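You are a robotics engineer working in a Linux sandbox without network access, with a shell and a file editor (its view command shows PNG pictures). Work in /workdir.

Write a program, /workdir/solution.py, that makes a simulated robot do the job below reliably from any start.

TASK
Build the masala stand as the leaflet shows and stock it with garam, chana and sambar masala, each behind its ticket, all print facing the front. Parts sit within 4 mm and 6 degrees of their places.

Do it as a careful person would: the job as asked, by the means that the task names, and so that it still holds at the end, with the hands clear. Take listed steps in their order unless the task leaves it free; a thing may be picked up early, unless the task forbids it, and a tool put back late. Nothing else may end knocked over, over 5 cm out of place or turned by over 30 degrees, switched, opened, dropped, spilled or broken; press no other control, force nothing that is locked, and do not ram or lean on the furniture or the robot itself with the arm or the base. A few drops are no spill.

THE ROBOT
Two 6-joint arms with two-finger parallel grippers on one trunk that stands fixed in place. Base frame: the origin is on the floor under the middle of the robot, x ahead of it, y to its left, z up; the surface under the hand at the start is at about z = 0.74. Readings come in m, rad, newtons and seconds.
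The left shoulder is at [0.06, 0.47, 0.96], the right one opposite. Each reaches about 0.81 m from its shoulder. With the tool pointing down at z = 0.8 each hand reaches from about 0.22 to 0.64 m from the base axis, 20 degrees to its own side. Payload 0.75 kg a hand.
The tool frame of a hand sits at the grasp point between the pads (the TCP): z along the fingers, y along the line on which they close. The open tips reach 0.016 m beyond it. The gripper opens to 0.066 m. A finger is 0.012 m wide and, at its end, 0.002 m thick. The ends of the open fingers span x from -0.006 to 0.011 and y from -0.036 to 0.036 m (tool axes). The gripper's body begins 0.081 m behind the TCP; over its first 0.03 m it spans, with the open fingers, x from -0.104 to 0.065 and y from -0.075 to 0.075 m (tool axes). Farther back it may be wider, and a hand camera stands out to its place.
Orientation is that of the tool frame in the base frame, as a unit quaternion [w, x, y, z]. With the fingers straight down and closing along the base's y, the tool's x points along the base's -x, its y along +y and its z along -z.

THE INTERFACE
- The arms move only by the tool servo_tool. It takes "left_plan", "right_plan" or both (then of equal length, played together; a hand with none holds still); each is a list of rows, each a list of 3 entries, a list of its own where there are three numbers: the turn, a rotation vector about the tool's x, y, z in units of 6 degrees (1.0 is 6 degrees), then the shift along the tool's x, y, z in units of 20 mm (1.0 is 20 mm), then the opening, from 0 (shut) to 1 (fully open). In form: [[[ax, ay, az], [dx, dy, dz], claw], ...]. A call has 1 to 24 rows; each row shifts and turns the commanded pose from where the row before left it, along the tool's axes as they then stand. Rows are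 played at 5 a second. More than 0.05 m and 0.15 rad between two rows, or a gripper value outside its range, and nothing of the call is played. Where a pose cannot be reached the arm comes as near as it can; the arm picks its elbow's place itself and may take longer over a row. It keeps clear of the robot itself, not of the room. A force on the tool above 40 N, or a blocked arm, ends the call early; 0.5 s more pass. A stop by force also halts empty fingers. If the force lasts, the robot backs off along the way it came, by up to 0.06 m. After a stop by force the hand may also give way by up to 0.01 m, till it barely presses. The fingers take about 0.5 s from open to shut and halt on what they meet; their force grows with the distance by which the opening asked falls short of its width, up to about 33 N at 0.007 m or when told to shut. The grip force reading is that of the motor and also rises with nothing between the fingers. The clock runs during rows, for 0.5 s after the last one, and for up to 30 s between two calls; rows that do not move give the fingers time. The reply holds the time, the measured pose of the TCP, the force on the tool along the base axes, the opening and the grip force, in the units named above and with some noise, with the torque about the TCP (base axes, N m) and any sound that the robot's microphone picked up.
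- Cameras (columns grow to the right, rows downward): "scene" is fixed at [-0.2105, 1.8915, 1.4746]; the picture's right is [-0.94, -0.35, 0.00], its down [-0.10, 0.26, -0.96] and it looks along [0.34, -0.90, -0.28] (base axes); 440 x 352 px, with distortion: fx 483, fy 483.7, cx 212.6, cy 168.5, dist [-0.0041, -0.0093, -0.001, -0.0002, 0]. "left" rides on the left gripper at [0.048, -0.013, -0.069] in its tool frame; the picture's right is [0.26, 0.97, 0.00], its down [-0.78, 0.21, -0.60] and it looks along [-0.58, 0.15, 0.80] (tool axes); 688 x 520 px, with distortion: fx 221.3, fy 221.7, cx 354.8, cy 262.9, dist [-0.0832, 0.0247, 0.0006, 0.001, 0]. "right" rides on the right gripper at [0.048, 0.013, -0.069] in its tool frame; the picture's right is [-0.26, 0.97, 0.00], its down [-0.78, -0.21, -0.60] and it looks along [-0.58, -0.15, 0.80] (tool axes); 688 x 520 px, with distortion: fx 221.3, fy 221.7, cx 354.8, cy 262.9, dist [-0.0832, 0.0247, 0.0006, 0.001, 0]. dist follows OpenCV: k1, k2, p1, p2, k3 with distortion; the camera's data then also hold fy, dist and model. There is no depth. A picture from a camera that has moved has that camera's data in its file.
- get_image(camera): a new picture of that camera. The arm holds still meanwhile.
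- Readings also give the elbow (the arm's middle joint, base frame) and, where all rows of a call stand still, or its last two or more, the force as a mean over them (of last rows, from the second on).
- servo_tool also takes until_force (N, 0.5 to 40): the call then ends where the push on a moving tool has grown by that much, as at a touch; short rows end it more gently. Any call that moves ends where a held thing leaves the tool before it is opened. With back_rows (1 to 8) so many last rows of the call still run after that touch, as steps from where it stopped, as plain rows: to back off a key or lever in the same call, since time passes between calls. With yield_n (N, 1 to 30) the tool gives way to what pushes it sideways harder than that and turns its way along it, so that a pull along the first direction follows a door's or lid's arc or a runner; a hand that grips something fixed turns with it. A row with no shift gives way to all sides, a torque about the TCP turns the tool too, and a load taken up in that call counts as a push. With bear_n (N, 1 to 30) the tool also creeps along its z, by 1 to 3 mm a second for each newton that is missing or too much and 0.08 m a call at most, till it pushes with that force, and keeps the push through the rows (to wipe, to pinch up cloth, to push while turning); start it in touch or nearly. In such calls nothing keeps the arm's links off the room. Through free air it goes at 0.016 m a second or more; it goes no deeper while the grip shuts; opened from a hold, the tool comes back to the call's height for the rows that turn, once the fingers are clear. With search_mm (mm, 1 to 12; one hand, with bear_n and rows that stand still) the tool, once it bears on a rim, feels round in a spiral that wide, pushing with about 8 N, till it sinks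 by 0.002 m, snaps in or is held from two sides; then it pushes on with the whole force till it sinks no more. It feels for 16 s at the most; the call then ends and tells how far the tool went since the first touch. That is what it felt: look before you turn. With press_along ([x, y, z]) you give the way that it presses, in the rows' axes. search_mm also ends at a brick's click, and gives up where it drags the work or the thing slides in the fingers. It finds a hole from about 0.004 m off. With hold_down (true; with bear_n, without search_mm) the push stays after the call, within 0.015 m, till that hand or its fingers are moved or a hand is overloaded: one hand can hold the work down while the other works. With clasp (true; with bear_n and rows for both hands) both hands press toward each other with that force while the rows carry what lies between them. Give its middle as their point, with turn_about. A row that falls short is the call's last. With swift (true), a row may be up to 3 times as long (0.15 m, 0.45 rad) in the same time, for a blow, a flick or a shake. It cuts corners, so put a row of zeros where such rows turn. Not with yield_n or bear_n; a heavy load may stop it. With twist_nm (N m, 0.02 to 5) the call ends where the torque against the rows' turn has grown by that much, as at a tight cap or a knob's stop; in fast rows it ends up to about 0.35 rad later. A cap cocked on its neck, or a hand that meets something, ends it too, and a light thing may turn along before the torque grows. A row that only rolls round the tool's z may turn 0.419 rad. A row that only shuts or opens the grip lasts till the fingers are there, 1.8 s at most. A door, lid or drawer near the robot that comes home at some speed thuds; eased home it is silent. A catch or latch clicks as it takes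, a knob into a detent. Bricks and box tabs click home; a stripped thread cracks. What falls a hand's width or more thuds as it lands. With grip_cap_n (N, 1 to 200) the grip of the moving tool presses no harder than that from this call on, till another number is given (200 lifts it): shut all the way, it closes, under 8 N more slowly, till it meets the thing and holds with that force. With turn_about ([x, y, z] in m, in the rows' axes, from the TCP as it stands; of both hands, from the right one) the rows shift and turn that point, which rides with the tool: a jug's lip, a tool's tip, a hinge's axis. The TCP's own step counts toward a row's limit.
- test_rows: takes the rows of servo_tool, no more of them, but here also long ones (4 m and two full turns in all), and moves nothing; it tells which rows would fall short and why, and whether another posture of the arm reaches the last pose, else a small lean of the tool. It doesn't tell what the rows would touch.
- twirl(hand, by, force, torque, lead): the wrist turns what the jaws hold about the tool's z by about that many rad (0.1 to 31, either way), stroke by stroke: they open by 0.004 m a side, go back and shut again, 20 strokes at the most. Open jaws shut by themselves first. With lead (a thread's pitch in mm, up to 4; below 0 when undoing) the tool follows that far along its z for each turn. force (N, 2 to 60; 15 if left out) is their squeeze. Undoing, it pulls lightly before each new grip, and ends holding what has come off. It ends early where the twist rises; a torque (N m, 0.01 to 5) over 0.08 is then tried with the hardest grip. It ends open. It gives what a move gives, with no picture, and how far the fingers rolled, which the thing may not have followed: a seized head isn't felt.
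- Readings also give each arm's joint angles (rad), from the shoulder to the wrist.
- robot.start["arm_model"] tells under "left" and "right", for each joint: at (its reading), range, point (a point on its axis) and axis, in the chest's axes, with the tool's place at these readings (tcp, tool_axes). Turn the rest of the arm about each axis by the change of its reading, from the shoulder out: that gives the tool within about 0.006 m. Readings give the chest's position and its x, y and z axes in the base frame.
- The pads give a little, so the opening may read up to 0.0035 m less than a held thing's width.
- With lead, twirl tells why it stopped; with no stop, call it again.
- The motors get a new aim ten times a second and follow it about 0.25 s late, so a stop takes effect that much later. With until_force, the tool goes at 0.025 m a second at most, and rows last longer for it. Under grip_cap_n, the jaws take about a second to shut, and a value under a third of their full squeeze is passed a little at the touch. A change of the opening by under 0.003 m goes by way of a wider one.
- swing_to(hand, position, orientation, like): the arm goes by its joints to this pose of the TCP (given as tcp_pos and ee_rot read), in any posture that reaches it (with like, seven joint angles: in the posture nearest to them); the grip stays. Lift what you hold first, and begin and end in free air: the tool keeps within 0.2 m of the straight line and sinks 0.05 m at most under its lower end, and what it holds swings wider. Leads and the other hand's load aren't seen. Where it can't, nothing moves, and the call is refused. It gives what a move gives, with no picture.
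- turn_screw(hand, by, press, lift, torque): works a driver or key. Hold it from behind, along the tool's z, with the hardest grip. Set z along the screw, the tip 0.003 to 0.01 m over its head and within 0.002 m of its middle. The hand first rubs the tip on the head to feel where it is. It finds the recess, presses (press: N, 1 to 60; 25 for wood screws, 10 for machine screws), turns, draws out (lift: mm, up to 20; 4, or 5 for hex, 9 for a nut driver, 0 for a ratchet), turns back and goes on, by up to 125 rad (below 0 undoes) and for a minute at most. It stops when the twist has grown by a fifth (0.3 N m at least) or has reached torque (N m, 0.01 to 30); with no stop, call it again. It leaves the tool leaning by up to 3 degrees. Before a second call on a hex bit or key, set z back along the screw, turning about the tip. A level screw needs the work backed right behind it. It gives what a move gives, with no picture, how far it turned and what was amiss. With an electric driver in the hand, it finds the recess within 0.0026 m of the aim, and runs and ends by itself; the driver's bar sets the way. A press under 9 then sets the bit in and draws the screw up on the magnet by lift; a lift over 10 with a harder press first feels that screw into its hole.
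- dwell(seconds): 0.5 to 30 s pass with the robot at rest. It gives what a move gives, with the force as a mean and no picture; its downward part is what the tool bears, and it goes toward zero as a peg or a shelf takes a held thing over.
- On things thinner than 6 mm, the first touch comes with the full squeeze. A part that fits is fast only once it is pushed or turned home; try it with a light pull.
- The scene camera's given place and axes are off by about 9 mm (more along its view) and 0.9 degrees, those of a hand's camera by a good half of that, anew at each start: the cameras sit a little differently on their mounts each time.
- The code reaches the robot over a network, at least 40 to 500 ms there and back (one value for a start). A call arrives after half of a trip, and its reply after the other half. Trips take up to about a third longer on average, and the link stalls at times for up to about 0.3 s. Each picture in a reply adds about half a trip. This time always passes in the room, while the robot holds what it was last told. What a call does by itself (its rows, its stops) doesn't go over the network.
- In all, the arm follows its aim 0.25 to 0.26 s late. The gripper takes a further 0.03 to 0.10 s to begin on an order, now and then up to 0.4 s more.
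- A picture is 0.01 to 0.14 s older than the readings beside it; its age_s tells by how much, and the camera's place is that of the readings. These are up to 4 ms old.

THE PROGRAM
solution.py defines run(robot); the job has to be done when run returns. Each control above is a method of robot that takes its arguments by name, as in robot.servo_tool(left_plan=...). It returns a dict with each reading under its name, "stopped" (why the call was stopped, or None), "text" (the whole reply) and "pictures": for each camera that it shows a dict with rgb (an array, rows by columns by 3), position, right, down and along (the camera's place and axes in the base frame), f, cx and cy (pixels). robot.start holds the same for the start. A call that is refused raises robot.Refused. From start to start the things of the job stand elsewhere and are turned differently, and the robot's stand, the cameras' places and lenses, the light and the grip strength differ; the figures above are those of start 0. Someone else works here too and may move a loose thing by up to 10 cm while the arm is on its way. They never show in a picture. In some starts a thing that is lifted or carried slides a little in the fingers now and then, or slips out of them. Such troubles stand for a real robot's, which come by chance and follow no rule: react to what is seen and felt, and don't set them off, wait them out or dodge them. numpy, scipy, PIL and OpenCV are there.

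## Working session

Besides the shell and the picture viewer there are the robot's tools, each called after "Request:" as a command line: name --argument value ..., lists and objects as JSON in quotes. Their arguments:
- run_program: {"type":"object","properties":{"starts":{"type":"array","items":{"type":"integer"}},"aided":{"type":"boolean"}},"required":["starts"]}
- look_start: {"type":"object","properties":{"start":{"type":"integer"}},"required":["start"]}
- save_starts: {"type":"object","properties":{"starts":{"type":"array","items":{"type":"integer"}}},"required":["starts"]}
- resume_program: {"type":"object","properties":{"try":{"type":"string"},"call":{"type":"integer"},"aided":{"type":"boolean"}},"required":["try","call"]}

Start 0 reads:
time_s: 0.0
left_tcp_pos: [0.3452, 0.0803, 1.0126]
left_ee_rot: [-0.003, 0.001, 1.0, 0.007]
left_wrist_force: [0.4, 0.8, -1.0]
left_moment: [-0.06, -0.04, 0.05]
left_grip_width: 0.066
left_grasp_force: 0.0
left_joint angles: [0.939, 0.459, 0.0, 1.079, 0.0, 1.62, 0.937]
left_elbow: [0.1732, 0.3203, 1.2017]
right_tcp_pos: [0.3488, -0.2305, 1.0017]
right_ee_rot: [-0.004, -0.001, 1.0, -0.003]
right_wrist_force: [-0.1, -0.1, 0.5]
right_moment: [0.03, 0.01, 0.0]
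right_grip_width: 0.066
right_grasp_force: 0.0
right_joint angles: [0.693, 0.075, 0.0, 1.674, 0.0, 1.403, 0.691]
right_elbow: [0.1217, -0.4203, 1.2548]
chest position: [0.0001, 0.0001, 0.9598]
chest axes: [[1.0, 0.0, 0.0], [0.0, 1.0, 0.0], [0.0, 0.0, 1.0]]
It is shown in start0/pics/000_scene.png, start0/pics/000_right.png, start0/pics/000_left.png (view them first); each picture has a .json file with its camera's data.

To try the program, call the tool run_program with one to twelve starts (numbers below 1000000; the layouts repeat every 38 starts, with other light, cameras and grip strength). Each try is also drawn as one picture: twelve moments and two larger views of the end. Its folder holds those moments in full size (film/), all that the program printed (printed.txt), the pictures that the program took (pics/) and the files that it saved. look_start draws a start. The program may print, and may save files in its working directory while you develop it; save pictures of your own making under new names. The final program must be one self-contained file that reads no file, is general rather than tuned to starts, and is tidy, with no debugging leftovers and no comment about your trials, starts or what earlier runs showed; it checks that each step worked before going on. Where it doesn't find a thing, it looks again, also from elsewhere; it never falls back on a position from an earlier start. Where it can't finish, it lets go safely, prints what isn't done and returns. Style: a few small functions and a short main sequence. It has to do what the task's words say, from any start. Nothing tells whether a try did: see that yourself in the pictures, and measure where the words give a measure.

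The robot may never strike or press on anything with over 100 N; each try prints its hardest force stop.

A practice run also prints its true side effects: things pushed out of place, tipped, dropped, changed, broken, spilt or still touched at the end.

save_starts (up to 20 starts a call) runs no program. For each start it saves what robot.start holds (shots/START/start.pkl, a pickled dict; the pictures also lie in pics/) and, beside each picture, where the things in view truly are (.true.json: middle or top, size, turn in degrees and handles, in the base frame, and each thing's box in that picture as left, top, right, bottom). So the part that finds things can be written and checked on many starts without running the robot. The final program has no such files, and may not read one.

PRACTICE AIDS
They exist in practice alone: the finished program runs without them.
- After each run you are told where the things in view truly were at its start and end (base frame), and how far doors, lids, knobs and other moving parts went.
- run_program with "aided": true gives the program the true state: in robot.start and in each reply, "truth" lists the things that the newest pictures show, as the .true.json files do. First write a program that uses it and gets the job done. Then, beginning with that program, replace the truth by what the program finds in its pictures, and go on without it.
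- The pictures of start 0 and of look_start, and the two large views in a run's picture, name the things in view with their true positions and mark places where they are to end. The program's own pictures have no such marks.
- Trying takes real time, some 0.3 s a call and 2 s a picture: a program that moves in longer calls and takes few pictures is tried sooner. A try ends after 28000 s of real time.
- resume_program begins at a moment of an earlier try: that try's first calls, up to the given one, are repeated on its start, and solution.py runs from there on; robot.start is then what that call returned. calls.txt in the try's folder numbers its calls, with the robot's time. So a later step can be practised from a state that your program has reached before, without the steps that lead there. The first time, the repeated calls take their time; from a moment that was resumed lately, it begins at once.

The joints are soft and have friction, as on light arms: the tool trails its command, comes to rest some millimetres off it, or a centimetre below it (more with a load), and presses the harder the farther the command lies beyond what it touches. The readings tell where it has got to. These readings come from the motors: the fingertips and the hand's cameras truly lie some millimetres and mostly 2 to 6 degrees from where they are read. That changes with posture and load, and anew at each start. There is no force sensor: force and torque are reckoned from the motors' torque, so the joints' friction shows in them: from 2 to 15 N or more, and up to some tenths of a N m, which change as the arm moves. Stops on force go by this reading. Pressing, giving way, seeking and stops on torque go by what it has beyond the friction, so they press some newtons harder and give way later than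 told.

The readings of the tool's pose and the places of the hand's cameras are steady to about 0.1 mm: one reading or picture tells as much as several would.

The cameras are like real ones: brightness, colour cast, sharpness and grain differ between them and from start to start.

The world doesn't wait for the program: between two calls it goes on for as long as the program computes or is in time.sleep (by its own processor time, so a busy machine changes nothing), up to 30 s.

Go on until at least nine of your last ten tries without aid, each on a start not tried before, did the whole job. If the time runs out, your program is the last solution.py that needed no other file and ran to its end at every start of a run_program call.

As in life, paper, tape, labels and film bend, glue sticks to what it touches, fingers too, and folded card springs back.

```bash
cd /workdir; ls -laR . | head -50; cat start0/pics/*.json; nproc; free -g; python3 -c "import cv2, scipy, numpy; print(cv2.__version__, scipy.__version__, numpy.__version__)"; python3 --version; pip list 2>/dev/null
```

```text
.:
total 16
drwxr-xr-x  4 agent agent 4096 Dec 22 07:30 .
drwxr-xr-x 22 root  root  4096 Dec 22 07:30 ..
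drwxr-xr-x  2 agent agent 4096 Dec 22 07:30 pics
drwxr-xr-x  3 agent agent 4096 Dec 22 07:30 start0

./pics:
total 8
drwxr-xr-x 2 agent agent 4096 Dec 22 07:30 .
drwxr-xr-x 4 agent agent 4096 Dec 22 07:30 ..

./start0:
total 12
drwxr-xr-x 3 agent agent 4096 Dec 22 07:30 .
drwxr-xr-x 4 agent agent 4096 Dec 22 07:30 ..
drwxr-xr-x 2 agent agent 4096 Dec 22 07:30 pics

./start0/pics:
total 1132
drwxr-xr-x 2 agent agent   4096 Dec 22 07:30 .
drwxr-xr-x 3 agent agent   4096 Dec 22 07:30 ..
-rw-r--r-- 1 agent agent    275 Jan  1  1970 000_left.json
-rw-r--r-- 1 agent agent 484883 Jan  1  1970 000_left.png
-rw-r--r-- 1 agent agent    276 Jan  1  1970 000_right.json
-rw-r--r-- 1 agent agent 431927 Jan  1  1970 000_right.png
-rw-r--r-- 1 agent agent    280 Jan  1  1970 000_scene.json
-rw-r--r-- 1 agent agent 214828 Jan  1  1970 000_scene.png
{"position": [0.2983, 0.0668, 1.0823], "right": [-0.2549, 0.9668, 0.0145], "down": [0.7806, 0.1969, 0.5933], "along": [0.5708, 0.1625, -0.8049], "f": 221.3, "cx": 354.8, "cy": 262.9, "fy": 221.7, "dist": [-0.0832, 0.0247, 0.0006, 0.001, 0], "model": "radial", "age_s": 0.029}{"position": [0.3027, -0.217, 1.0711], "right": [0.2547, 0.967, -0.0087], "down": [0.7803, -0.2002, 0.5925], "along": [0.5712, -0.1577, -0.8056], "f": 221.3, "cx": 354.8, "cy": 262.9, "fy": 221.7, "dist": [-0.0832, 0.0247, 0.0006, 0.001, 0], "model": "radial", "age_s": 0.047}{"position": [-0.2105, 1.8915, 1.4746], "right": [-0.9361, -0.3517, 0.0], "down": [-0.0983, 0.2618, -0.9601], "along": [0.3377, -0.8988, -0.2796], "f": 483.0, "cx": 212.6, "cy": 168.5, "fy": 483.7, "dist": [-0.0041, -0.0093, -0.001, -0.0002, 0], "model": "radial", "age_s": 0.119}2
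               total        used        free      shared  buff/cache   available
Mem:               3           0           3           0           0           3
Swap:              0           0           0
4.12.0 1.16.1 2.3.5
Python 3.13.15
```

View /workdir/start0/pics/000_scene.png

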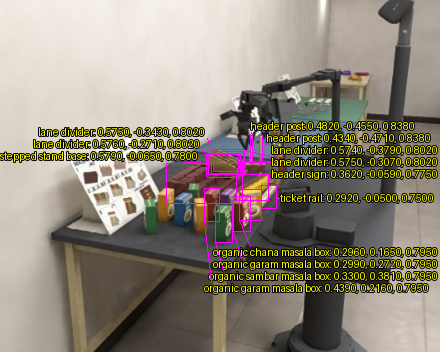

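View /workdir/start0/pics/000_right.png

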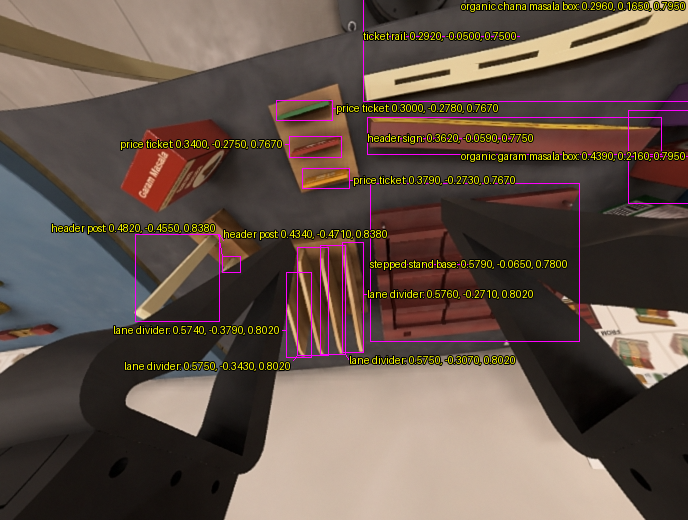

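View /workdir/start0/pics/000_left.png

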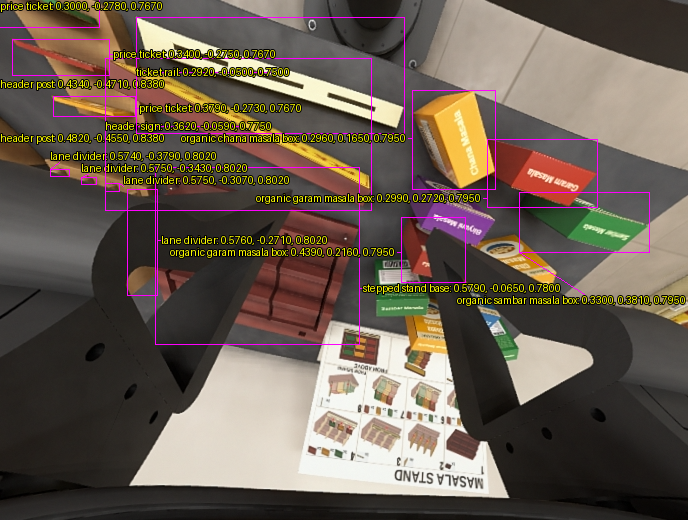

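Request:
save_starts --starts '[0,1,2,3,4,5,6,7,8,9,10,11,12,13,14,15,16,17,18,19]'

```text
shots/0: start.pkl, pics/000_scene.true.json, pics/000_right.true.json, pics/000_left.true.json
shots/1: start.pkl, pics/000_scene.true.json, pics/000_right.true.json, pics/000_left.true.json
shots/2: start.pkl, pics/000_scene.true.json, pics/000_right.true.json, pics/000_left.true.json
shots/3: start.pkl, pics/000_scene.true.json, pics/000_right.true.json, pics/000_left.true.json
shots/4: start.pkl, pics/000_scene.true.json, pics/000_right.true.json, pics/000_left.true.json
shots/5: start.pkl, pics/000_scene.true.json, pics/000_right.true.json, pics/000_left.true.json
shots/6: start.pkl, pics/000_scene.true.json, pics/000_right.true.json, pics/000_left.true.json
shots/7: start.pkl, pics/000_scene.true.json, pics/000_right.true.json, pics/000_left.true.json
shots/8: start.pkl, pics/000_scene.true.json, pics/000_right.true.json, pics/000_left.true.json
shots/9: start.pkl, pics/000_scene.true.json, pics/000_right.true.json, pics/000_left.true.json
shots/10: start.pkl, pics/000_scene.true.json, pics/000_right.true.json, pics/000_left.true.json
shots/11: start.pkl, pics/000_scene.true.json, pics/000_right.true.json, pics/000_left.true.json
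shots/12: start.pkl, pics/000_scene.true.json, pics/000_right.true.json, pics/000_left.true.json
shots/13: start.pkl, pics/000_scene.true.json, pics/000_right.true.json, pics/000_left.true.json
shots/14: start.pkl, pics/000_scene.true.json, pics/000_right.true.json, pics/000_left.true.json
shots/15: start.pkl, pics/000_scene.true.json, pics/000_right.true.json, pics/000_left.true.json
shots/16: start.pkl, pics/000_scene.true.json, pics/000_right.true.json, pics/000_left.true.json
shots/17: start.pkl, pics/000_scene.true.json, pics/000_right.true.json, pics/000_left.true.json
shots/18: start.pkl, pics/000_scene.true.json, pics/000_right.true.json, pics/000_left.true.json
shots/19: start.pkl, pics/000_scene.true.json, pics/000_right.true.json, pics/000_left.true.json
```

Request:
look_start --start 1

```text
time_s: 0.0
left_tcp_pos: [0.3245, 0.1421, 1.0351]
left_ee_rot: [-0.004, 0.0, 1.0, 0.004]
left_wrist_force: [0.7, 0.0, 0.1]
left_moment: [0.03, -0.02, -0.03]
left_grip_width: 0.0659
left_grasp_force: 0.0
left_joint angles: [0.892, 0.222, 0.0, 1.367, 0.002, 1.567, 0.89]
left_elbow: [0.1373, 0.3719, 1.2394]
right_tcp_pos: [0.2741, -0.0947, 1.0697]
right_ee_rot: [-0.003, -0.002, 1.0, -0.005]
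right_wrist_force: [-0.8, 0.5, -0.8]
right_moment: [0.03, 0.02, -0.03]
right_grip_width: 0.0659
right_grasp_force: 0.0
right_joint angles: [1.052, 0.267, 0.0, 1.185, 0.002, 1.702, 1.049]
right_elbow: [0.1265, -0.3514, 1.2371]
chest position: [-0.0, 0.0001, 0.9598]
chest axes: [[1.0, 0.0004, 0.0], [-0.0004, 1.0, 0.0], [0.0, 0.0, 1.0]]
pictures: runs/002_start1/pics/000_scene.png, runs/002_start1/pics/000_right.png, runs/002_start1/pics/000_left.png
```

```bash
cd /workdir; ls shots/0 shots/0/pics; cat shots/0/pics/000_scene.true.json; echo; cat shots/0/pics/000_right.true.json; echo; cat shots/0/pics/000_left.true.json; python3 -c "
import pickle
d=pickle.load(open('shots/0/start.pkl','rb'))
for k,v in d.items():
    if k!='pictures': print(k, ':', v)
for k,v in d['pictures'].items():
    print(k, {a:(b if a!='rgb' else b.shape) for a,b in v.items()})
"
```

```text
shots/0:
pics
start.pkl

shots/0/pics:
000_left.json
000_left.png
000_left.true.json
000_right.json
000_right.png
000_right.true.json
000_scene.json
000_scene.png
000_scene.true.json
{"time_s": 0.0, "things": [{"name": "stepped stand base", "centre": [0.579, -0.065, 0.78], "size": [0.32, 0.244, 0.08], "yaw": -92.0, "tilt": 0, "foot_top_z": [0.74, 0.82], "box": [166, 163, 242, 203]}, {"name": "lane divider", "centre": [0.576, -0.271, 0.802], "size": [0.006, 0.17, 0.112], "yaw": -91.0, "tilt": 0, "foot_top_z": [0.746, 0.858], "box": [206, 154, 238, 177]}, {"name": "lane divider", "centre": [0.575, -0.307, 0.802], "size": [0.006, 0.17, 0.112], "yaw": -91.0, "tilt": 0, "foot_top_z": [0.746, 0.858], "box": [208, 153, 240, 174]}, {"name": "lane divider", "centre": [0.575, -0.343, 0.802], "size": [0.006, 0.17, 0.112], "yaw": -91.0, "tilt": 0, "foot_top_z": [0.746, 0.858], "box": [211, 151, 243, 173]}, {"name": "lane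 divider", "centre": [0.574, -0.379, 0.802], "size": [0.006, 0.17, 0.112], "yaw": -91.0, "tilt": 0, "foot_top_z": [0.746, 0.858], "box": [213, 149, 244, 171]}, {"name": "header post", "centre": [0.434, -0.471, 0.838], "size": [0.014, 0.014, 0.185], "yaw": -72.0, "tilt": 0, "foot_top_z": [0.746, 0.931], "box": [259, 135, 262, 164]}, {"name": "header post", "centre": [0.482, -0.455, 0.838], "size": [0.014, 0.014, 0.185], "yaw": -72.0, "tilt": 0, "foot_top_z": [0.746, 0.931], "box": [250, 135, 252, 163]}, {"name": "header sign", "centre": [0.362, -0.059, 0.775], "size": [0.306, 0.024, 0.07], "yaw": -101.0, "tilt": 0, "foot_top_z": [0.74, 0.81], "box": [236, 174, 268, 200]}, {"name": "ticket rail", "centre": [0.292, -0.05, 0.75], "size": [0.312, 0.024, 0.02], "yaw": -90.0, "tilt": 0, "foot_top_z": [0.74, 0.76], "box": [261, 185, 276, 208]}, {"name": "price ticket", "centre": [0.34, -0.275, 0.767], "size": [0.06, 0.004, 0.042], "yaw": -86.0, "tilt": 0, "foot_top_z": [0.746, 0.788]}, {"name": "price ticket", "centre": [0.379, -0.273, 0.767], "size": [0.06, 0.004, 0.042], "yaw": -86.0, "tilt": 0, "foot_top_z": [0.746, 0.788]}, {"name": "price ticket", "centre": [0.3, -0.278, 0.767], "size": [0.06, 0.004, 0.042], "yaw": -86.0, "tilt": 0, "foot_top_z": [0.746, 0.788]}, {"name": "organic chana masala box", "centre": [0.296, 0.165, 0.795], "size": [0.08, 0.038, 0.11], "yaw": -133.0, "tilt": 0, "foot_top_z": [0.74, 0.85], "box": [239, 189, 261, 220]}, {"name": "organic garam masala box", "centre": [0.299, 0.272, 0.795], "size": [0.08, 0.038, 0.11], "yaw": -89.0, "tilt": 0, "foot_top_z": [0.74, 0.85], "box": [233, 196, 250, 231]}, {"name": "organic sambar masala box", "centre": [0.33, 0.381, 0.795], "size": [0.08, 0.038, 0.11], "yaw": -88.0, "tilt": 0, "foot_top_z": [0.74, 0.85], "box":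 [215, 205, 232, 242]}, {"name": "organic garam masala box", "centre": [0.439, 0.216, 0.795], "size": [0.08, 0.038, 0.11], "yaw": -88.0, "tilt": 0, "foot_top_z": [0.74, 0.85], "box": [204, 188, 219, 221]}]}
{"time_s": 0.0, "things": [{"name": "stepped stand base", "centre": [0.579, -0.065, 0.78], "size": [0.32, 0.244, 0.08], "yaw": -92.0, "tilt": 0, "foot_top_z": [0.74, 0.82], "box": [370, 183, 579, 341]}, {"name": "lane divider", "centre": [0.576, -0.271, 0.802], "size": [0.006, 0.17, 0.112], "yaw": -91.0, "tilt": 0, "foot_top_z": [0.746, 0.858], "box": [342, 242, 363, 352]}, {"name": "lane divider", "centre": [0.575, -0.307, 0.802], "size": [0.006, 0.17, 0.112], "yaw": -91.0, "tilt": 0, "foot_top_z": [0.746, 0.858], "box": [320, 245, 345, 354]}, {"name": "lane divider", "centre": [0.575, -0.343, 0.802], "size": [0.006, 0.17, 0.112], "yaw": -91.0, "tilt": 0, "foot_top_z": [0.746, 0.858], "box": [297, 247, 328, 355]}, {"name": "lane divider", "centre": [0.574, -0.379, 0.802], "size": [0.006, 0.17, 0.112], "yaw": -91.0, "tilt": 0, "foot_top_z": [0.746, 0.858], "box": [286, 272, 311, 357]}, {"name": "header post", "centre": [0.434, -0.471, 0.838], "size": [0.014, 0.014, 0.185], "yaw": -72.0, "tilt": 0, "foot_top_z": [0.746, 0.931], "box": [135, 234, 219, 321]}, {"name": "header post", "centre": [0.482, -0.455, 0.838], "size": [0.014, 0.014, 0.185], "yaw": -72.0, "tilt": 0, "foot_top_z": [0.746, 0.931], "box": [222, 256, 240, 272]}, {"name": "header sign", "centre": [0.362, -0.059, 0.775], "size": [0.306, 0.024, 0.07], "yaw": -101.0, "tilt": 0, "foot_top_z": [0.74, 0.81], "box": [367, 117, 661, 154]}, {"name": "ticket rail", "centre": [0.292, -0.05, 0.75], "size": [0.312, 0.024, 0.02], "yaw": -90.0, "tilt": 0, "foot_top_z": [0.74, 0.76], "box": [363, -33, 730, 101]}, {"name":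 "price ticket", "centre": [0.34, -0.275, 0.767], "size": [0.06, 0.004, 0.042], "yaw": -86.0, "tilt": 0, "foot_top_z": [0.746, 0.788], "box": [289, 136, 341, 157]}, {"name": "price ticket", "centre": [0.379, -0.273, 0.767], "size": [0.06, 0.004, 0.042], "yaw": -86.0, "tilt": 0, "foot_top_z": [0.746, 0.788], "box": [302, 168, 349, 188]}, {"name": "price ticket", "centre": [0.3, -0.278, 0.767], "size": [0.06, 0.004, 0.042], "yaw": -86.0, "tilt": 0, "foot_top_z": [0.746, 0.788], "box": [276, 100, 332, 120]}, {"name": "organic chana masala box", "centre": [0.296, 0.165, 0.795], "size": [0.08, 0.038, 0.11], "yaw": -133.0, "tilt": 0, "foot_top_z": [0.74, 0.85], "box": [700, -230, 1013, 53]}, {"name": "organic garam masala box", "centre": [0.299, 0.272, 0.795], "size": [0.08, 0.038, 0.11], "yaw": -89.0, "tilt": 0, "foot_top_z": [0.74, 0.85]}, {"name": "organic sambar masala box", "centre": [0.33, 0.381, 0.795], "size": [0.08, 0.038, 0.11], "yaw": -88.0, "tilt": 0, "foot_top_z": [0.74, 0.85]}, {"name": "organic garam masala box", "centre": [0.439, 0.216, 0.795], "size": [0.08, 0.038, 0.11], "yaw": -88.0, "tilt": 0, "foot_top_z": [0.74, 0.85], "box": [628, 110, 856, 203]}]}
{"time_s": 0.0, "things": [{"name": "stepped stand base", "centre": [0.579, -0.065, 0.78], "size": [0.32, 0.244, 0.08], "yaw": -92.0, "tilt": 0, "foot_top_z": [0.74, 0.82], "box": [155, 167, 359, 344]}, {"name": "lane divider", "centre": [0.576, -0.271, 0.802], "size": [0.006, 0.17, 0.112], "yaw": -91.0, "tilt": 0, "foot_top_z": [0.746, 0.858], "box": [127, 189, 157, 295]}, {"name": "lane divider", "centre": [0.575, -0.307, 0.802], "size": [0.006, 0.17, 0.112], "yaw": -91.0, "tilt": 0, "foot_top_z": [0.746, 0.858], "box": [105, 183, 119, 191]}, {"name": "lane divider", "centre": [0.575, -0.343, 0.802], "size":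 [0.006, 0.17, 0.112], "yaw": -91.0, "tilt": 0, "foot_top_z": [0.746, 0.858], "box": [81, 177, 96, 184]}, {"name": "lane divider", "centre": [0.574, -0.379, 0.802], "size": [0.006, 0.17, 0.112], "yaw": -91.0, "tilt": 0, "foot_top_z": [0.746, 0.858], "box": [50, 169, 69, 176]}, {"name": "header post", "centre": [0.434, -0.471, 0.838], "size": [0.014, 0.014, 0.185], "yaw": -72.0, "tilt": 0, "foot_top_z": [0.746, 0.931], "box": [-156, 64, -116, 90]}, {"name": "header post", "centre": [0.482, -0.455, 0.838], "size": [0.014, 0.014, 0.185], "yaw": -72.0, "tilt": 0, "foot_top_z": [0.746, 0.931], "box": [-138, 125, -30, 157]}, {"name": "header sign", "centre": [0.362, -0.059, 0.775], "size": [0.306, 0.024, 0.07], "yaw": -101.0, "tilt": 0, "foot_top_z": [0.74, 0.81], "box": [105, 58, 371, 210]}, {"name": "ticket rail", "centre": [0.292, -0.05, 0.75], "size": [0.312, 0.024, 0.02], "yaw": -90.0, "tilt": 0, "foot_top_z": [0.74, 0.76], "box": [136, 17, 404, 133]}, {"name": "price ticket", "centre": [0.34, -0.275, 0.767], "size": [0.06, 0.004, 0.042], "yaw": -86.0, "tilt": 0, "foot_top_z": [0.746, 0.788], "box": [12, 39, 109, 75]}, {"name": "price ticket", "centre": [0.379, -0.273, 0.767], "size": [0.06, 0.004, 0.042], "yaw": -86.0, "tilt": 0, "foot_top_z": [0.746, 0.788], "box": [53, 96, 135, 116]}, {"name": "price ticket", "centre": [0.3, -0.278, 0.767], "size": [0.06, 0.004, 0.042], "yaw": -86.0, "tilt": 0, "foot_top_z": [0.746, 0.788], "box": [-61, -53, 99, 27]}, {"name": "organic chana masala box", "centre": [0.296, 0.165, 0.795], "size": [0.08, 0.038, 0.11], "yaw": -133.0, "tilt": 0, "foot_top_z": [0.74, 0.85], "box": [412, 90, 495, 189]}, {"name": "organic garam masala box", "centre": [0.299, 0.272, 0.795], "size": [0.08, 0.038, 0.11], "yaw": -89.0, "tilt": 0, "foot_top_z": [0.74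, 0.85], "box": [487, 139, 597, 207]}, {"name": "organic sambar masala box", "centre": [0.33, 0.381, 0.795], "size": [0.08, 0.038, 0.11], "yaw": -88.0, "tilt": 0, "foot_top_z": [0.74, 0.85], "box": [519, 192, 649, 252]}, {"name": "organic garam masala box", "centre": [0.439, 0.216, 0.795], "size": [0.08, 0.038, 0.11], "yaw": -88.0, "tilt": 0, "foot_top_z": [0.74, 0.85], "box": [401, 217, 465, 282]}]}stopped : None
text : time_s: 0.0
left_tcp_pos: [0.3452, 0.0803, 1.0126]
left_ee_rot: [-0.003, 0.001, 1.0, 0.007]
left_wrist_force: [0.4, 0.8, -1.0]
left_moment: [-0.06, -0.04, 0.05]
left_grip_width: 0.066
left_grasp_force: 0.0
left_joint angles: [0.939, 0.459, 0.0, 1.079, 0.0, 1.62, 0.937]
left_elbow: [0.1732, 0.3203, 1.2017]
right_tcp_pos: [0.3488, -0.2305, 1.0017]
right_ee_rot: [-0.004, -0.001, 1.0, -0.003]
right_wrist_force: [-0.1, -0.1, 0.5]
right_moment: [0.03, 0.01, 0.0]
right_grip_width: 0.066
right_grasp_force: 0.0
right_joint angles: [0.693, 0.075, 0.0, 1.674, 0.0, 1.403, 0.691]
right_elbow: [0.1217, -0.4203, 1.2548]
chest position: [0.0001, 0.0001, 0.9598]
chest axes: [[1.0, 0.0, 0.0], [0.0, 1.0, 0.0], [0.0, 0.0, 1.0]]
time_s : 0.0
left_tcp_pos : [0.3452, 0.0803, 1.0126]
left_ee_rot : [-0.003, 0.001, 1.0, 0.007]
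left_wrist_force : [0.4, 0.8, -1.0]
left_moment : [-0.06, -0.04, 0.05]
left_grip_width : 0.066
left_grasp_force : 0.0
left_joint angles : [0.939, 0.459, 0.0, 1.079, 0.0, 1.62, 0.937]
left_elbow : [0.1732, 0.3203, 1.2017]
right_tcp_pos : [0.3488, -0.2305, 1.0017]
right_ee_rot : [-0.004, -0.001, 1.0, -0.003]
right_wrist_force : [-0.1, -0.1, 0.5]
right_moment : [0.03, 0.01, 0.0]
right_grip_width : 0.066
right_grasp_force : 0.0
right_joint angles : [0.693, 0.075, 0.0, 1.674, 0.0, 1.403, 0.691]
right_elbow : [0.1217, -0.4203, 1.2548]
chest position : [0.0001, 0.0001, 0.9598]
chest axes : [[1.0, 0.0, 0.0], [0.0, 1.0, 0.0], [0.0, 0.0, 1.0]]
arm_model : {'left': {'at': [0.93934, 0.45902, 0.0, 1.07931, -0.00087, 1.61897, 0.93724], 'range': [[-3.05433, 3.05433], [-1.81514, 1.22173], [0.0, 0.0], [0.03491, 3.10669], [-3.05433, 3.05433], [-1.8326, 2.19911], [-3.05433, 3.05433]], 'point': [[0.06, 0.47, -0.048], [0.06, 0.47, 0.0], [0.06, 0.47, 0.0], [0.17, 0.3196, 0.2426], [0.288, 0.1582, 0.249], [0.347, 0.0776, 0.2523], [0.3461, 0.079, 0.1476]], 'axis': [[0.0, 0.0, -1.0], [0.8072, 0.5903, 0.0], [0.0, 0.0, 0.0], [0.8072, 0.5903, 0.0], [-0.59, 0.8068, -0.0324], [0.8072, 0.5903, 0.0008], [0.0086, -0.0132, 0.9999]], 'slides': [False, False, False, False, False, False, False], 'tcp': [0.3453, 0.0802, 0.0526], 'tool_axes': [[-1.0, 0.0014, 0.0078], [0.0015, 0.9999, 0.0132], [-0.0078, 0.0132, -0.9999]]}, 'right': {'at': [0.6922, 0.0754, 0.0, 1.67377, -0.00017, 1.40324, 0.69045], 'range': [[-3.05433, 3.05433], [-1.81514, 1.22173], [0.0, 0.0], [0.03491, 3.10669], [-3.05433, 3.05433], [-1.8326, 2.19911], [-3.05433, 3.05433]], 'point': [[0.06, -0.47, -0.0481], [0.06, -0.47, 0.0], [0.06, -0.47, 0.0], [0.1231, -0.4177, 0.2947], [0.2746, -0.2921, 0.2592], [0.3504, -0.2293, 0.2414], [0.3495, -0.23, 0.1367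]], 'axis': [[0.0, 0.0, 1.0], [-0.6382, 0.7699, 0.0], [0.0, 0.0, 0.0], [-0.6382, 0.7699, 0.0], [0.7577, 0.6281, -0.1774], [-0.6382, 0.7699, -0.0001], [-0.0082, -0.007, -0.9999]], 'slides': [False, False, False, False, False, False, False], 'tcp': [0.3488, -0.2307, 0.0417], 'tool_axes': [[-1.0, -0.0009, 0.0075], [-0.001, 1.0, -0.007], [-0.0075, -0.007, -0.9999]]}}
scene {'position': array([-0.2105,  1.8915,  1.4746]), 'right': array([-0.9361, -0.3517,  0.    ]), 'down': array([-0.0983,  0.2618, -0.9601]), 'along': array([ 0.3377, -0.8988, -0.2796]), 'f': 483.0, 'cx': 212.6, 'cy': 168.5, 'fy': 483.7, 'dist': array([-0.0041, -0.0093, -0.001 , -0.0002,  0.    ]), 'model': 'radial', 'age_s': 0.119, 'rgb': (352, 440, 3)}
right {'position': array([ 0.3027, -0.217 ,  1.0711]), 'right': array([ 0.2547,  0.967 , -0.0087]), 'down': array([ 0.7803, -0.2002,  0.5925]), 'along': array([ 0.5712, -0.1577, -0.8056]), 'f': 221.3, 'cx': 354.8, 'cy': 262.9, 'fy': 221.7, 'dist': array([-0.0832,  0.0247,  0.0006,  0.001 ,  0.    ]), 'model': 'radial', 'age_s': 0.047, 'rgb': (520, 688, 3)}
left {'position': array([0.2983, 0.0668, 1.0823]), 'right': array([-0.2549,  0.9668,  0.0145]), 'down': array([0.7806, 0.1969, 0.5933]), 'along': array([ 0.5708,  0.1625, -0.8049]), 'f': 221.3, 'cx': 354.8, 'cy': 262.9, 'fy': 221.7, 'dist': array([-0.0832,  0.0247,  0.0006,  0.001 ,  0.    ]), 'model': 'radial', 'age_s': 0.029, 'rgb': (520, 688, 3)}
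```

View /workdir/runs/002_start1/pics/000_scene.png

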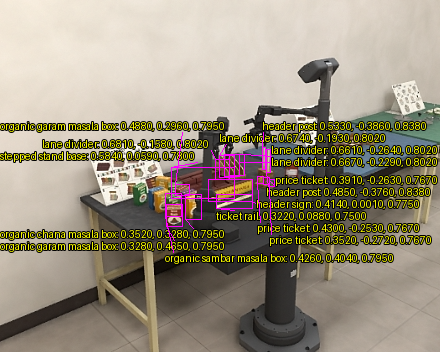

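View /workdir/runs/002_start1/pics/000_right.png

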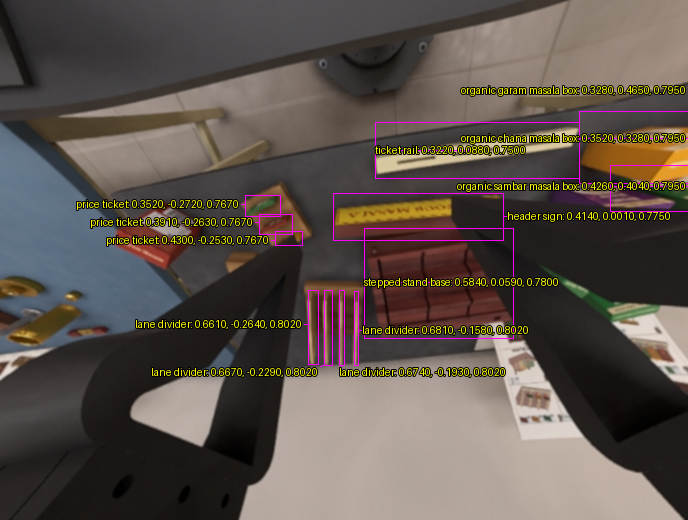

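View /workdir/runs/002_start1/pics/000_left.png

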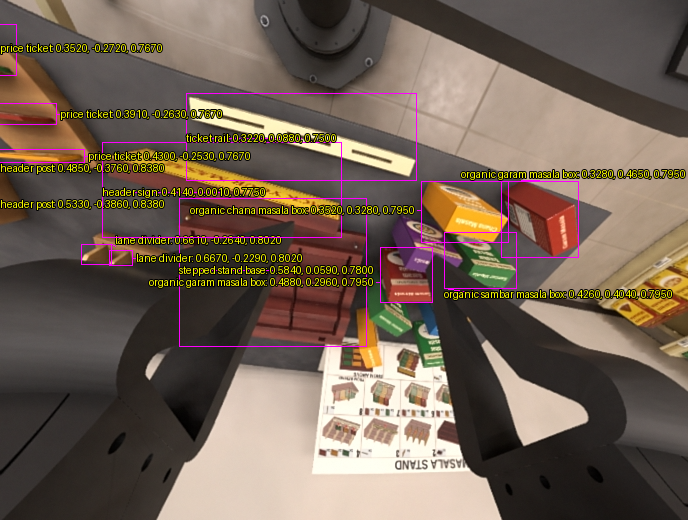

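```bash
cd /workdir; mkdir -p v; cat > tab.py <<'E'
import json,sys,glob
for s in range(20):
    seen={}
    for c in ['scene','right','left']:
        for t in json.load(open(f'shots/{s}/pics/000_{c}.true.json'))['things']:
            seen[(t['name'],tuple(t['centre']))]=t
    print('== start',s)
    out={}
    for (n,c),t in sorted(seen.items()):
        out.setdefault(n,[]).append(f"({c[0]:.3f},{c[1]:.3f},{t['yaw']:.0f})")
    for n,v in out.items(): print('  ',n,' '.join(v), [t['size'] for (m,c),t in seen.items() if m==n][0] if s<3 else '')
E
python3 tab.py | head -120
python3 -c "
from PIL import Image
im=Image.open('shots/0/pics/000_left.png'); im.crop((280,300,520,510)).rotate(180).resize((1200,1050),Image.LANCZOS).save('v/a.png')
im=Image.open('shots/0/pics/000_scene.png'); im.crop((50,80,350,300)).resize((1200,880),Image.LANCZOS).save('v/b.png')
"
```

```text
== start 0
   header post (0.434,-0.471,-72) (0.482,-0.455,-72) [0.014, 0.014, 0.185]
   header sign (0.362,-0.059,-101) [0.306, 0.024, 0.07]
   lane divider (0.574,-0.379,-91) (0.575,-0.343,-91) (0.575,-0.307,-91) (0.576,-0.271,-91) [0.006, 0.17, 0.112]
   organic chana masala box (0.296,0.165,-133) [0.08, 0.038, 0.11]
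   organic garam masala box (0.299,0.272,-89) (0.439,0.216,-88) [0.08, 0.038, 0.11]
   organic sambar masala box (0.330,0.381,-88) [0.08, 0.038, 0.11]
   price ticket (0.300,-0.278,-86) (0.340,-0.275,-86) (0.379,-0.273,-86) [0.06, 0.004, 0.042]
   stepped stand base (0.579,-0.065,-92) [0.32, 0.244, 0.08]
   ticket rail (0.292,-0.050,-90) [0.312, 0.024, 0.02]
== start 1
   header post (0.485,-0.376,-102) (0.533,-0.386,-102) [0.014, 0.014, 0.185]
   header sign (0.414,0.001,-93) [0.306, 0.024, 0.07]
   lane divider (0.661,-0.264,-101) (0.667,-0.229,-101) (0.674,-0.193,-101) (0.681,-0.158,-101) [0.006, 0.17, 0.112]
   organic chana masala box (0.352,0.328,-88) [0.08, 0.038, 0.11]
   organic garam masala box (0.328,0.465,-128) (0.488,0.296,-77) [0.08, 0.038, 0.11]
   organic sambar masala box (0.426,0.404,-86) [0.08, 0.038, 0.11]
   price ticket (0.352,-0.272,-76) (0.391,-0.263,-76) (0.430,-0.253,-76) [0.06, 0.004, 0.042]
   stepped stand base (0.584,0.059,-88) [0.32, 0.244, 0.08]
   ticket rail (0.322,0.088,-90) [0.312, 0.024, 0.02]
== start 2
   header post (0.567,-0.262,-98) (0.617,-0.269,-98) [0.014, 0.014, 0.185]
   header sign (0.401,0.133,-87) [0.306, 0.024, 0.07]
   lane divider (0.626,-0.176,-90) (0.627,-0.140,-90) (0.627,-0.104,-90) (0.627,-0.068,-90) [0.006, 0.17, 0.112]
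   organic chana masala box (0.359,0.356,-84) [0.08, 0.038, 0.11]
   organic garam masala box (0.343,0.443,169) (0.480,0.621,161) [0.08, 0.038, 0.11]
   organic sambar masala box (0.402,0.530,-80) [0.08, 0.038, 0.11]
   price ticket (0.402,-0.107,-85) (0.442,-0.104,-85) (0.482,-0.100,-85) [0.06, 0.004, 0.042]
   stepped stand base (0.561,0.142,-91) [0.32, 0.244, 0.08]
   ticket rail (0.329,0.102,-87) [0.312, 0.024, 0.02]
== start 3
   header post (0.476,-0.475,-101) (0.525,-0.485,-101) 
   header sign (0.341,-0.033,-88) 
   lane divider (0.573,-0.286,-89) (0.574,-0.358,-89) (0.574,-0.322,-89) (0.575,-0.394,-89) 
   organic chana masala box (0.483,0.436,27) 
   organic garam masala box (0.348,0.426,129) (0.458,0.169,-100) 
   organic sambar masala box (0.358,0.306,-81) 
   price ticket (0.305,-0.400,-58) (0.339,-0.379,-58) (0.373,-0.358,-58) 
   stepped stand base (0.589,-0.082,167) 
   ticket rail (0.271,-0.090,-90) 
== start 4
   header post (0.401,-0.393,-73) (0.448,-0.378,-73) 
   header sign (0.372,0.021,-86) 
   lane divider (0.572,-0.289,-97) (0.577,-0.254,-97) (0.582,-0.218,-97) (0.586,-0.182,-97) 
   organic chana masala box (0.302,0.297,-94) 
   organic garam masala box (0.368,0.581,-107) (0.510,0.311,-7) 
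   organic sambar masala box (0.365,0.408,-95) 
   price ticket (0.341,-0.213,-80) (0.380,-0.206,-80) (0.420,-0.199,-80) 
   stepped stand base (0.535,0.038,-89) 
   ticket rail (0.290,0.032,94) 
== start 5
   header post (0.614,-0.350,-85) (0.663,-0.345,-85) 
   header sign (0.406,0.081,-87) 
   lane divider (0.555,-0.137,-88) (0.556,-0.173,-88) (0.558,-0.209,-88) (0.559,-0.245,-88) 
   organic chana masala box (0.347,0.297,-177) 
   organic garam masala box (0.369,0.457,51) (0.711,0.358,96) 
   organic sambar masala box (0.353,0.563,-14) 
   price ticket (0.345,-0.165,-91) (0.385,-0.166,-91) (0.425,-0.166,-91) 
   stepped stand base (0.588,0.083,-96) 
   ticket rail (0.344,0.069,93) 
== start 6
   header post (0.481,-0.467,-97) (0.531,-0.473,-97) 
   header sign (0.351,-0.080,-95) 
   lane divider (0.552,-0.395,-94) (0.554,-0.359,-94) (0.556,-0.323,-94) (0.559,-0.287,-94) 
   organic chana masala box (0.294,0.212,-175) 
   organic garam masala box (0.290,0.399,-109) (0.460,0.221,-86) 
   organic sambar masala box (0.375,0.421,-101) 
   price ticket (0.307,-0.331,-63) (0.343,-0.312,-63) (0.378,-0.294,-63) 
   stepped stand base (0.556,-0.064,-94) 
   ticket rail (0.273,-0.039,-88) 
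== start 7
   header post (0.589,-0.398,-90) (0.639,-0.399,-90) 
   header sign (0.339,0.025,-81) 
   lane divider (0.523,-0.284,-90) (0.523,-0.248,-90) (0.523,-0.212,-90) (0.523,-0.176,-90) 
   organic chana masala box (0.305,0.334,112) 
   organic garam masala box (0.302,0.473,-102) (0.438,0.328,-90) 
   organic sambar masala box (0.443,0.468,-122) 
   price ticket (0.288,-0.260,-88) (0.328,-0.259,-88) (0.368,-0.257,-88) 
   stepped stand base (0.573,0.022,13) 
   ticket rail (0.271,0.017,-91) 
== start 8
   header post (0.567,-0.385,-112) (0.613,-0.404,-112) 
   header sign (0.361,0.038,-100) 
   lane divider (0.554,-0.184,-86) (0.556,-0.220,-86) (0.559,-0.256,-86) (0.561,-0.291,-86) 
   organic chana masala box (0.291,0.366,74) 
   organic garam masala box (0.432,0.430,175) (0.443,0.290,-103) 
   organic sambar masala box (0.542,0.520,-127) 
   price ticket (0.330,-0.247,-104) (0.369,-0.257,-104) (0.408,-0.266,-104) 
   stepped stand base (0.613,0.024,-12) 
   ticket rail (0.285,0.062,-92) 
== start 9
   header post (0.492,-0.460,-93) (0.542,-0.463,-93) 
   header sign (0.342,-0.014,-90) 
   lane divider (0.581,-0.387,-91) (0.581,-0.351,-91) (0.582,-0.315,-91) (0.583,-0.279,-91) 
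   organic chana masala box (0.297,0.244,8) 
   organic garam masala box (0.387,0.413,140) (0.504,0.124,-117) 
   organic sambar masala box (0.389,0.309,-81) 
   price ticket (0.354,-0.367,-60) (0.389,-0.347,-60) (0.423,-0.327,-60) 
   stepped stand base (0.640,-0.081,176) 
   ticket rail (0.295,-0.111,-89) 
== start 10
   header post (0.608,-0.460,-62) (0.652,-0.437,-62) 
   header sign (0.366,0.025,-91) 
   lane divider (0.526,-0.231,-83) (0.531,-0.267,-83) (0.535,-0.302,-83) (0.540,-0.338,-83) 
   organic chana masala box (0.305,0.279,68) 
   organic garam masala box (0.333,0.508,-54) (0.488,0.264,-88) 
   organic sambar masala box (0.373,0.401,-102) 
   price ticket (0.292,-0.246,-77) (0.330,-0.237,-77) (0.369,-0.228,-77) 
   stepped stand base (0.545,0.015,-80) 
   ticket rail (0.302,0.010,-84) 
== start 11
   header post (0.516,-0.442,-93) (0.566,-0.445,-93) 
   header sign (0.394,-0.052,-92) 
   lane divider (0.569,-0.323,-91) (0.570,-0.287,-91) (0.570,-0.251,-91) (0.571,-0.215,-91) 
   organic chana masala box (0.341,0.215,-32) 
   organic garam masala box (0.322,0.382,102) (0.483,0.255,-89) 
   organic sambar masala box (0.602,0.485,177) 
   price ticket (0.343,-0.290,-82) (0.383,-0.284,-82) (0.423,-0.279,-82) 
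   stepped stand base (0.565,-0.009,85) 
   ticket rail (0.326,-0.016,-90) Exception ignored on flushing sys.stdout:
BrokenPipeError: [Errno 32] Broken pipe
```

View /workdir/v/a.png

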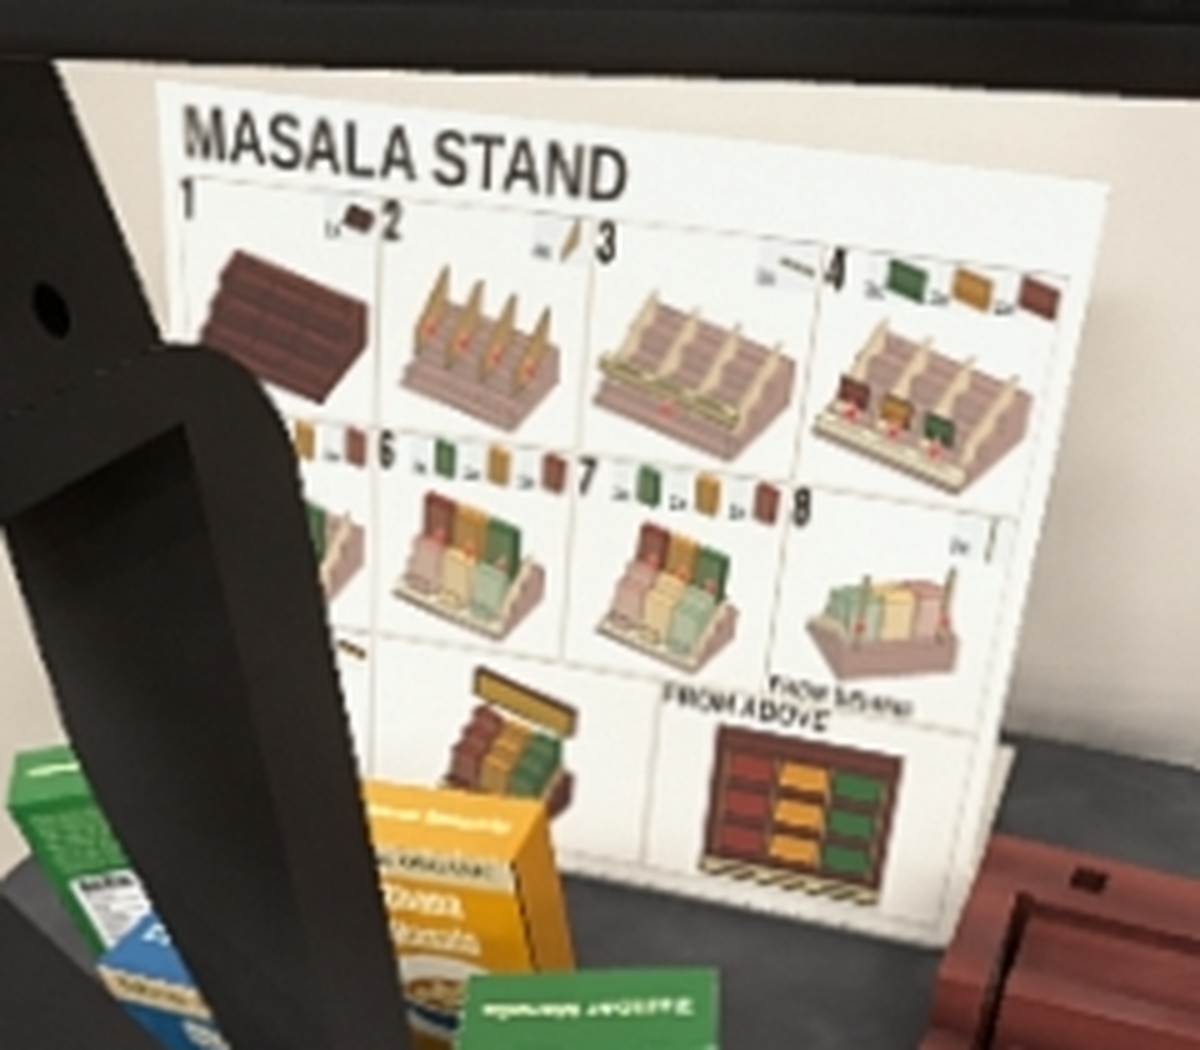

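View /workdir/v/b.png

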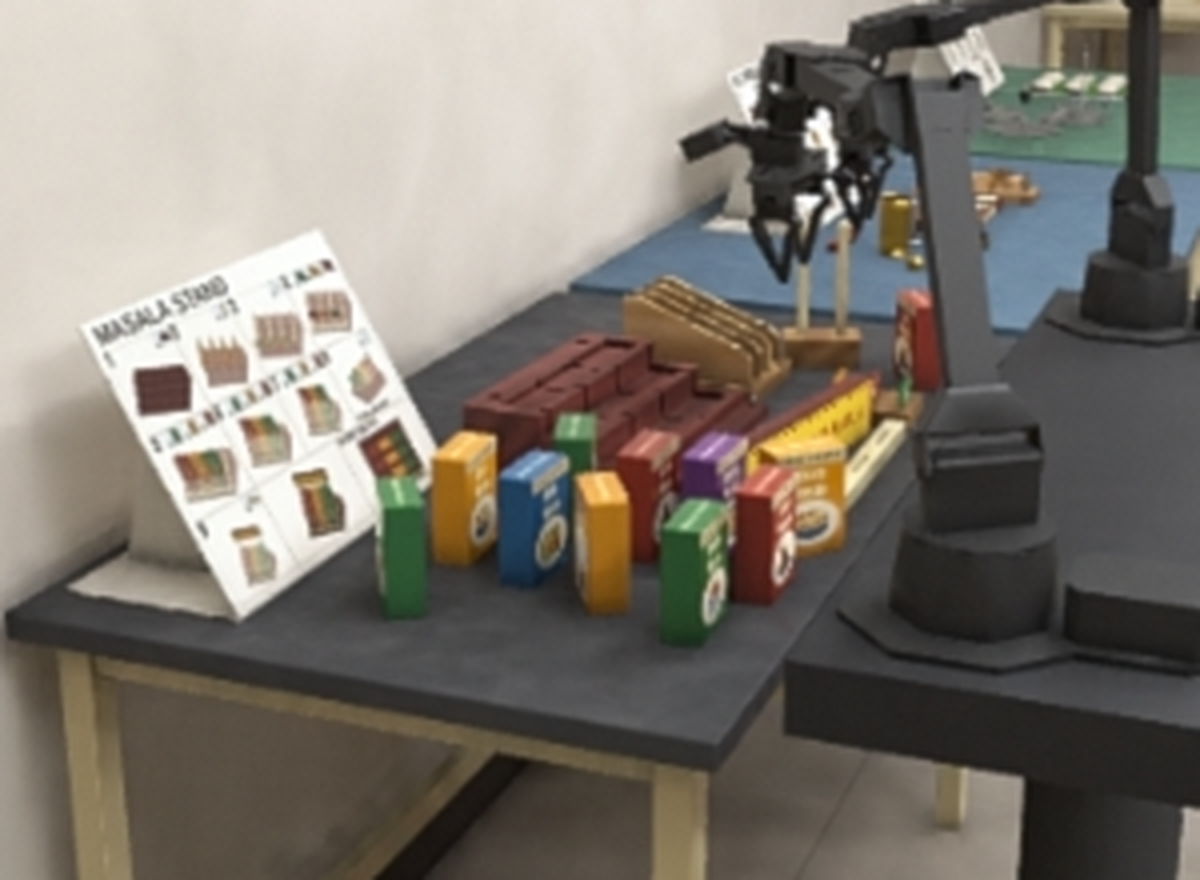

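Request:
save_starts --starts '[20,21,22,23,24,25,26,27,28,29,30,31,32,33,34,35,36,37]'

```text
shots/20: start.pkl, pics/000_scene.true.json, pics/000_right.true.json, pics/000_left.true.json
shots/21: start.pkl, pics/000_scene.true.json, pics/000_right.true.json, pics/000_left.true.json
shots/22: start.pkl, pics/000_scene.true.json, pics/000_right.true.json, pics/000_left.true.json
shots/23: start.pkl, pics/000_scene.true.json, pics/000_right.true.json, pics/000_left.true.json
shots/24: start.pkl, pics/000_scene.true.json, pics/000_right.true.json, pics/000_left.true.json
shots/25: start.pkl, pics/000_scene.true.json, pics/000_right.true.json, pics/000_left.true.json
shots/26: start.pkl, pics/000_scene.true.json, pics/000_right.true.json, pics/000_left.true.json
shots/27: start.pkl, pics/000_scene.true.json, pics/000_right.true.json, pics/000_left.true.json
shots/28: start.pkl, pics/000_scene.true.json, pics/000_right.true.json, pics/000_left.true.json
shots/29: start.pkl, pics/000_scene.true.json, pics/000_right.true.json, pics/000_left.true.json
shots/30: start.pkl, pics/000_scene.true.json, pics/000_right.true.json, pics/000_left.true.json
shots/31: start.pkl, pics/000_scene.true.json, pics/000_right.true.json, pics/000_left.true.json
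shots/32: start.pkl, pics/000_scene.true.json, pics/000_right.true.json, pics/000_left.true.json
shots/33: start.pkl, pics/000_scene.true.json, pics/000_right.true.json, pics/000_left.true.json
shots/34: start.pkl, pics/000_scene.true.json, pics/000_right.true.json, pics/000_left.true.json
shots/35: start.pkl, pics/000_scene.true.json, pics/000_right.true.json, pics/000_left.true.json
shots/36: start.pkl, pics/000_scene.true.json, pics/000_right.true.json, pics/000_left.true.json
shots/37: start.pkl, pics/000_scene.true.json, pics/000_right.true.json, pics/000_left.true.json
```

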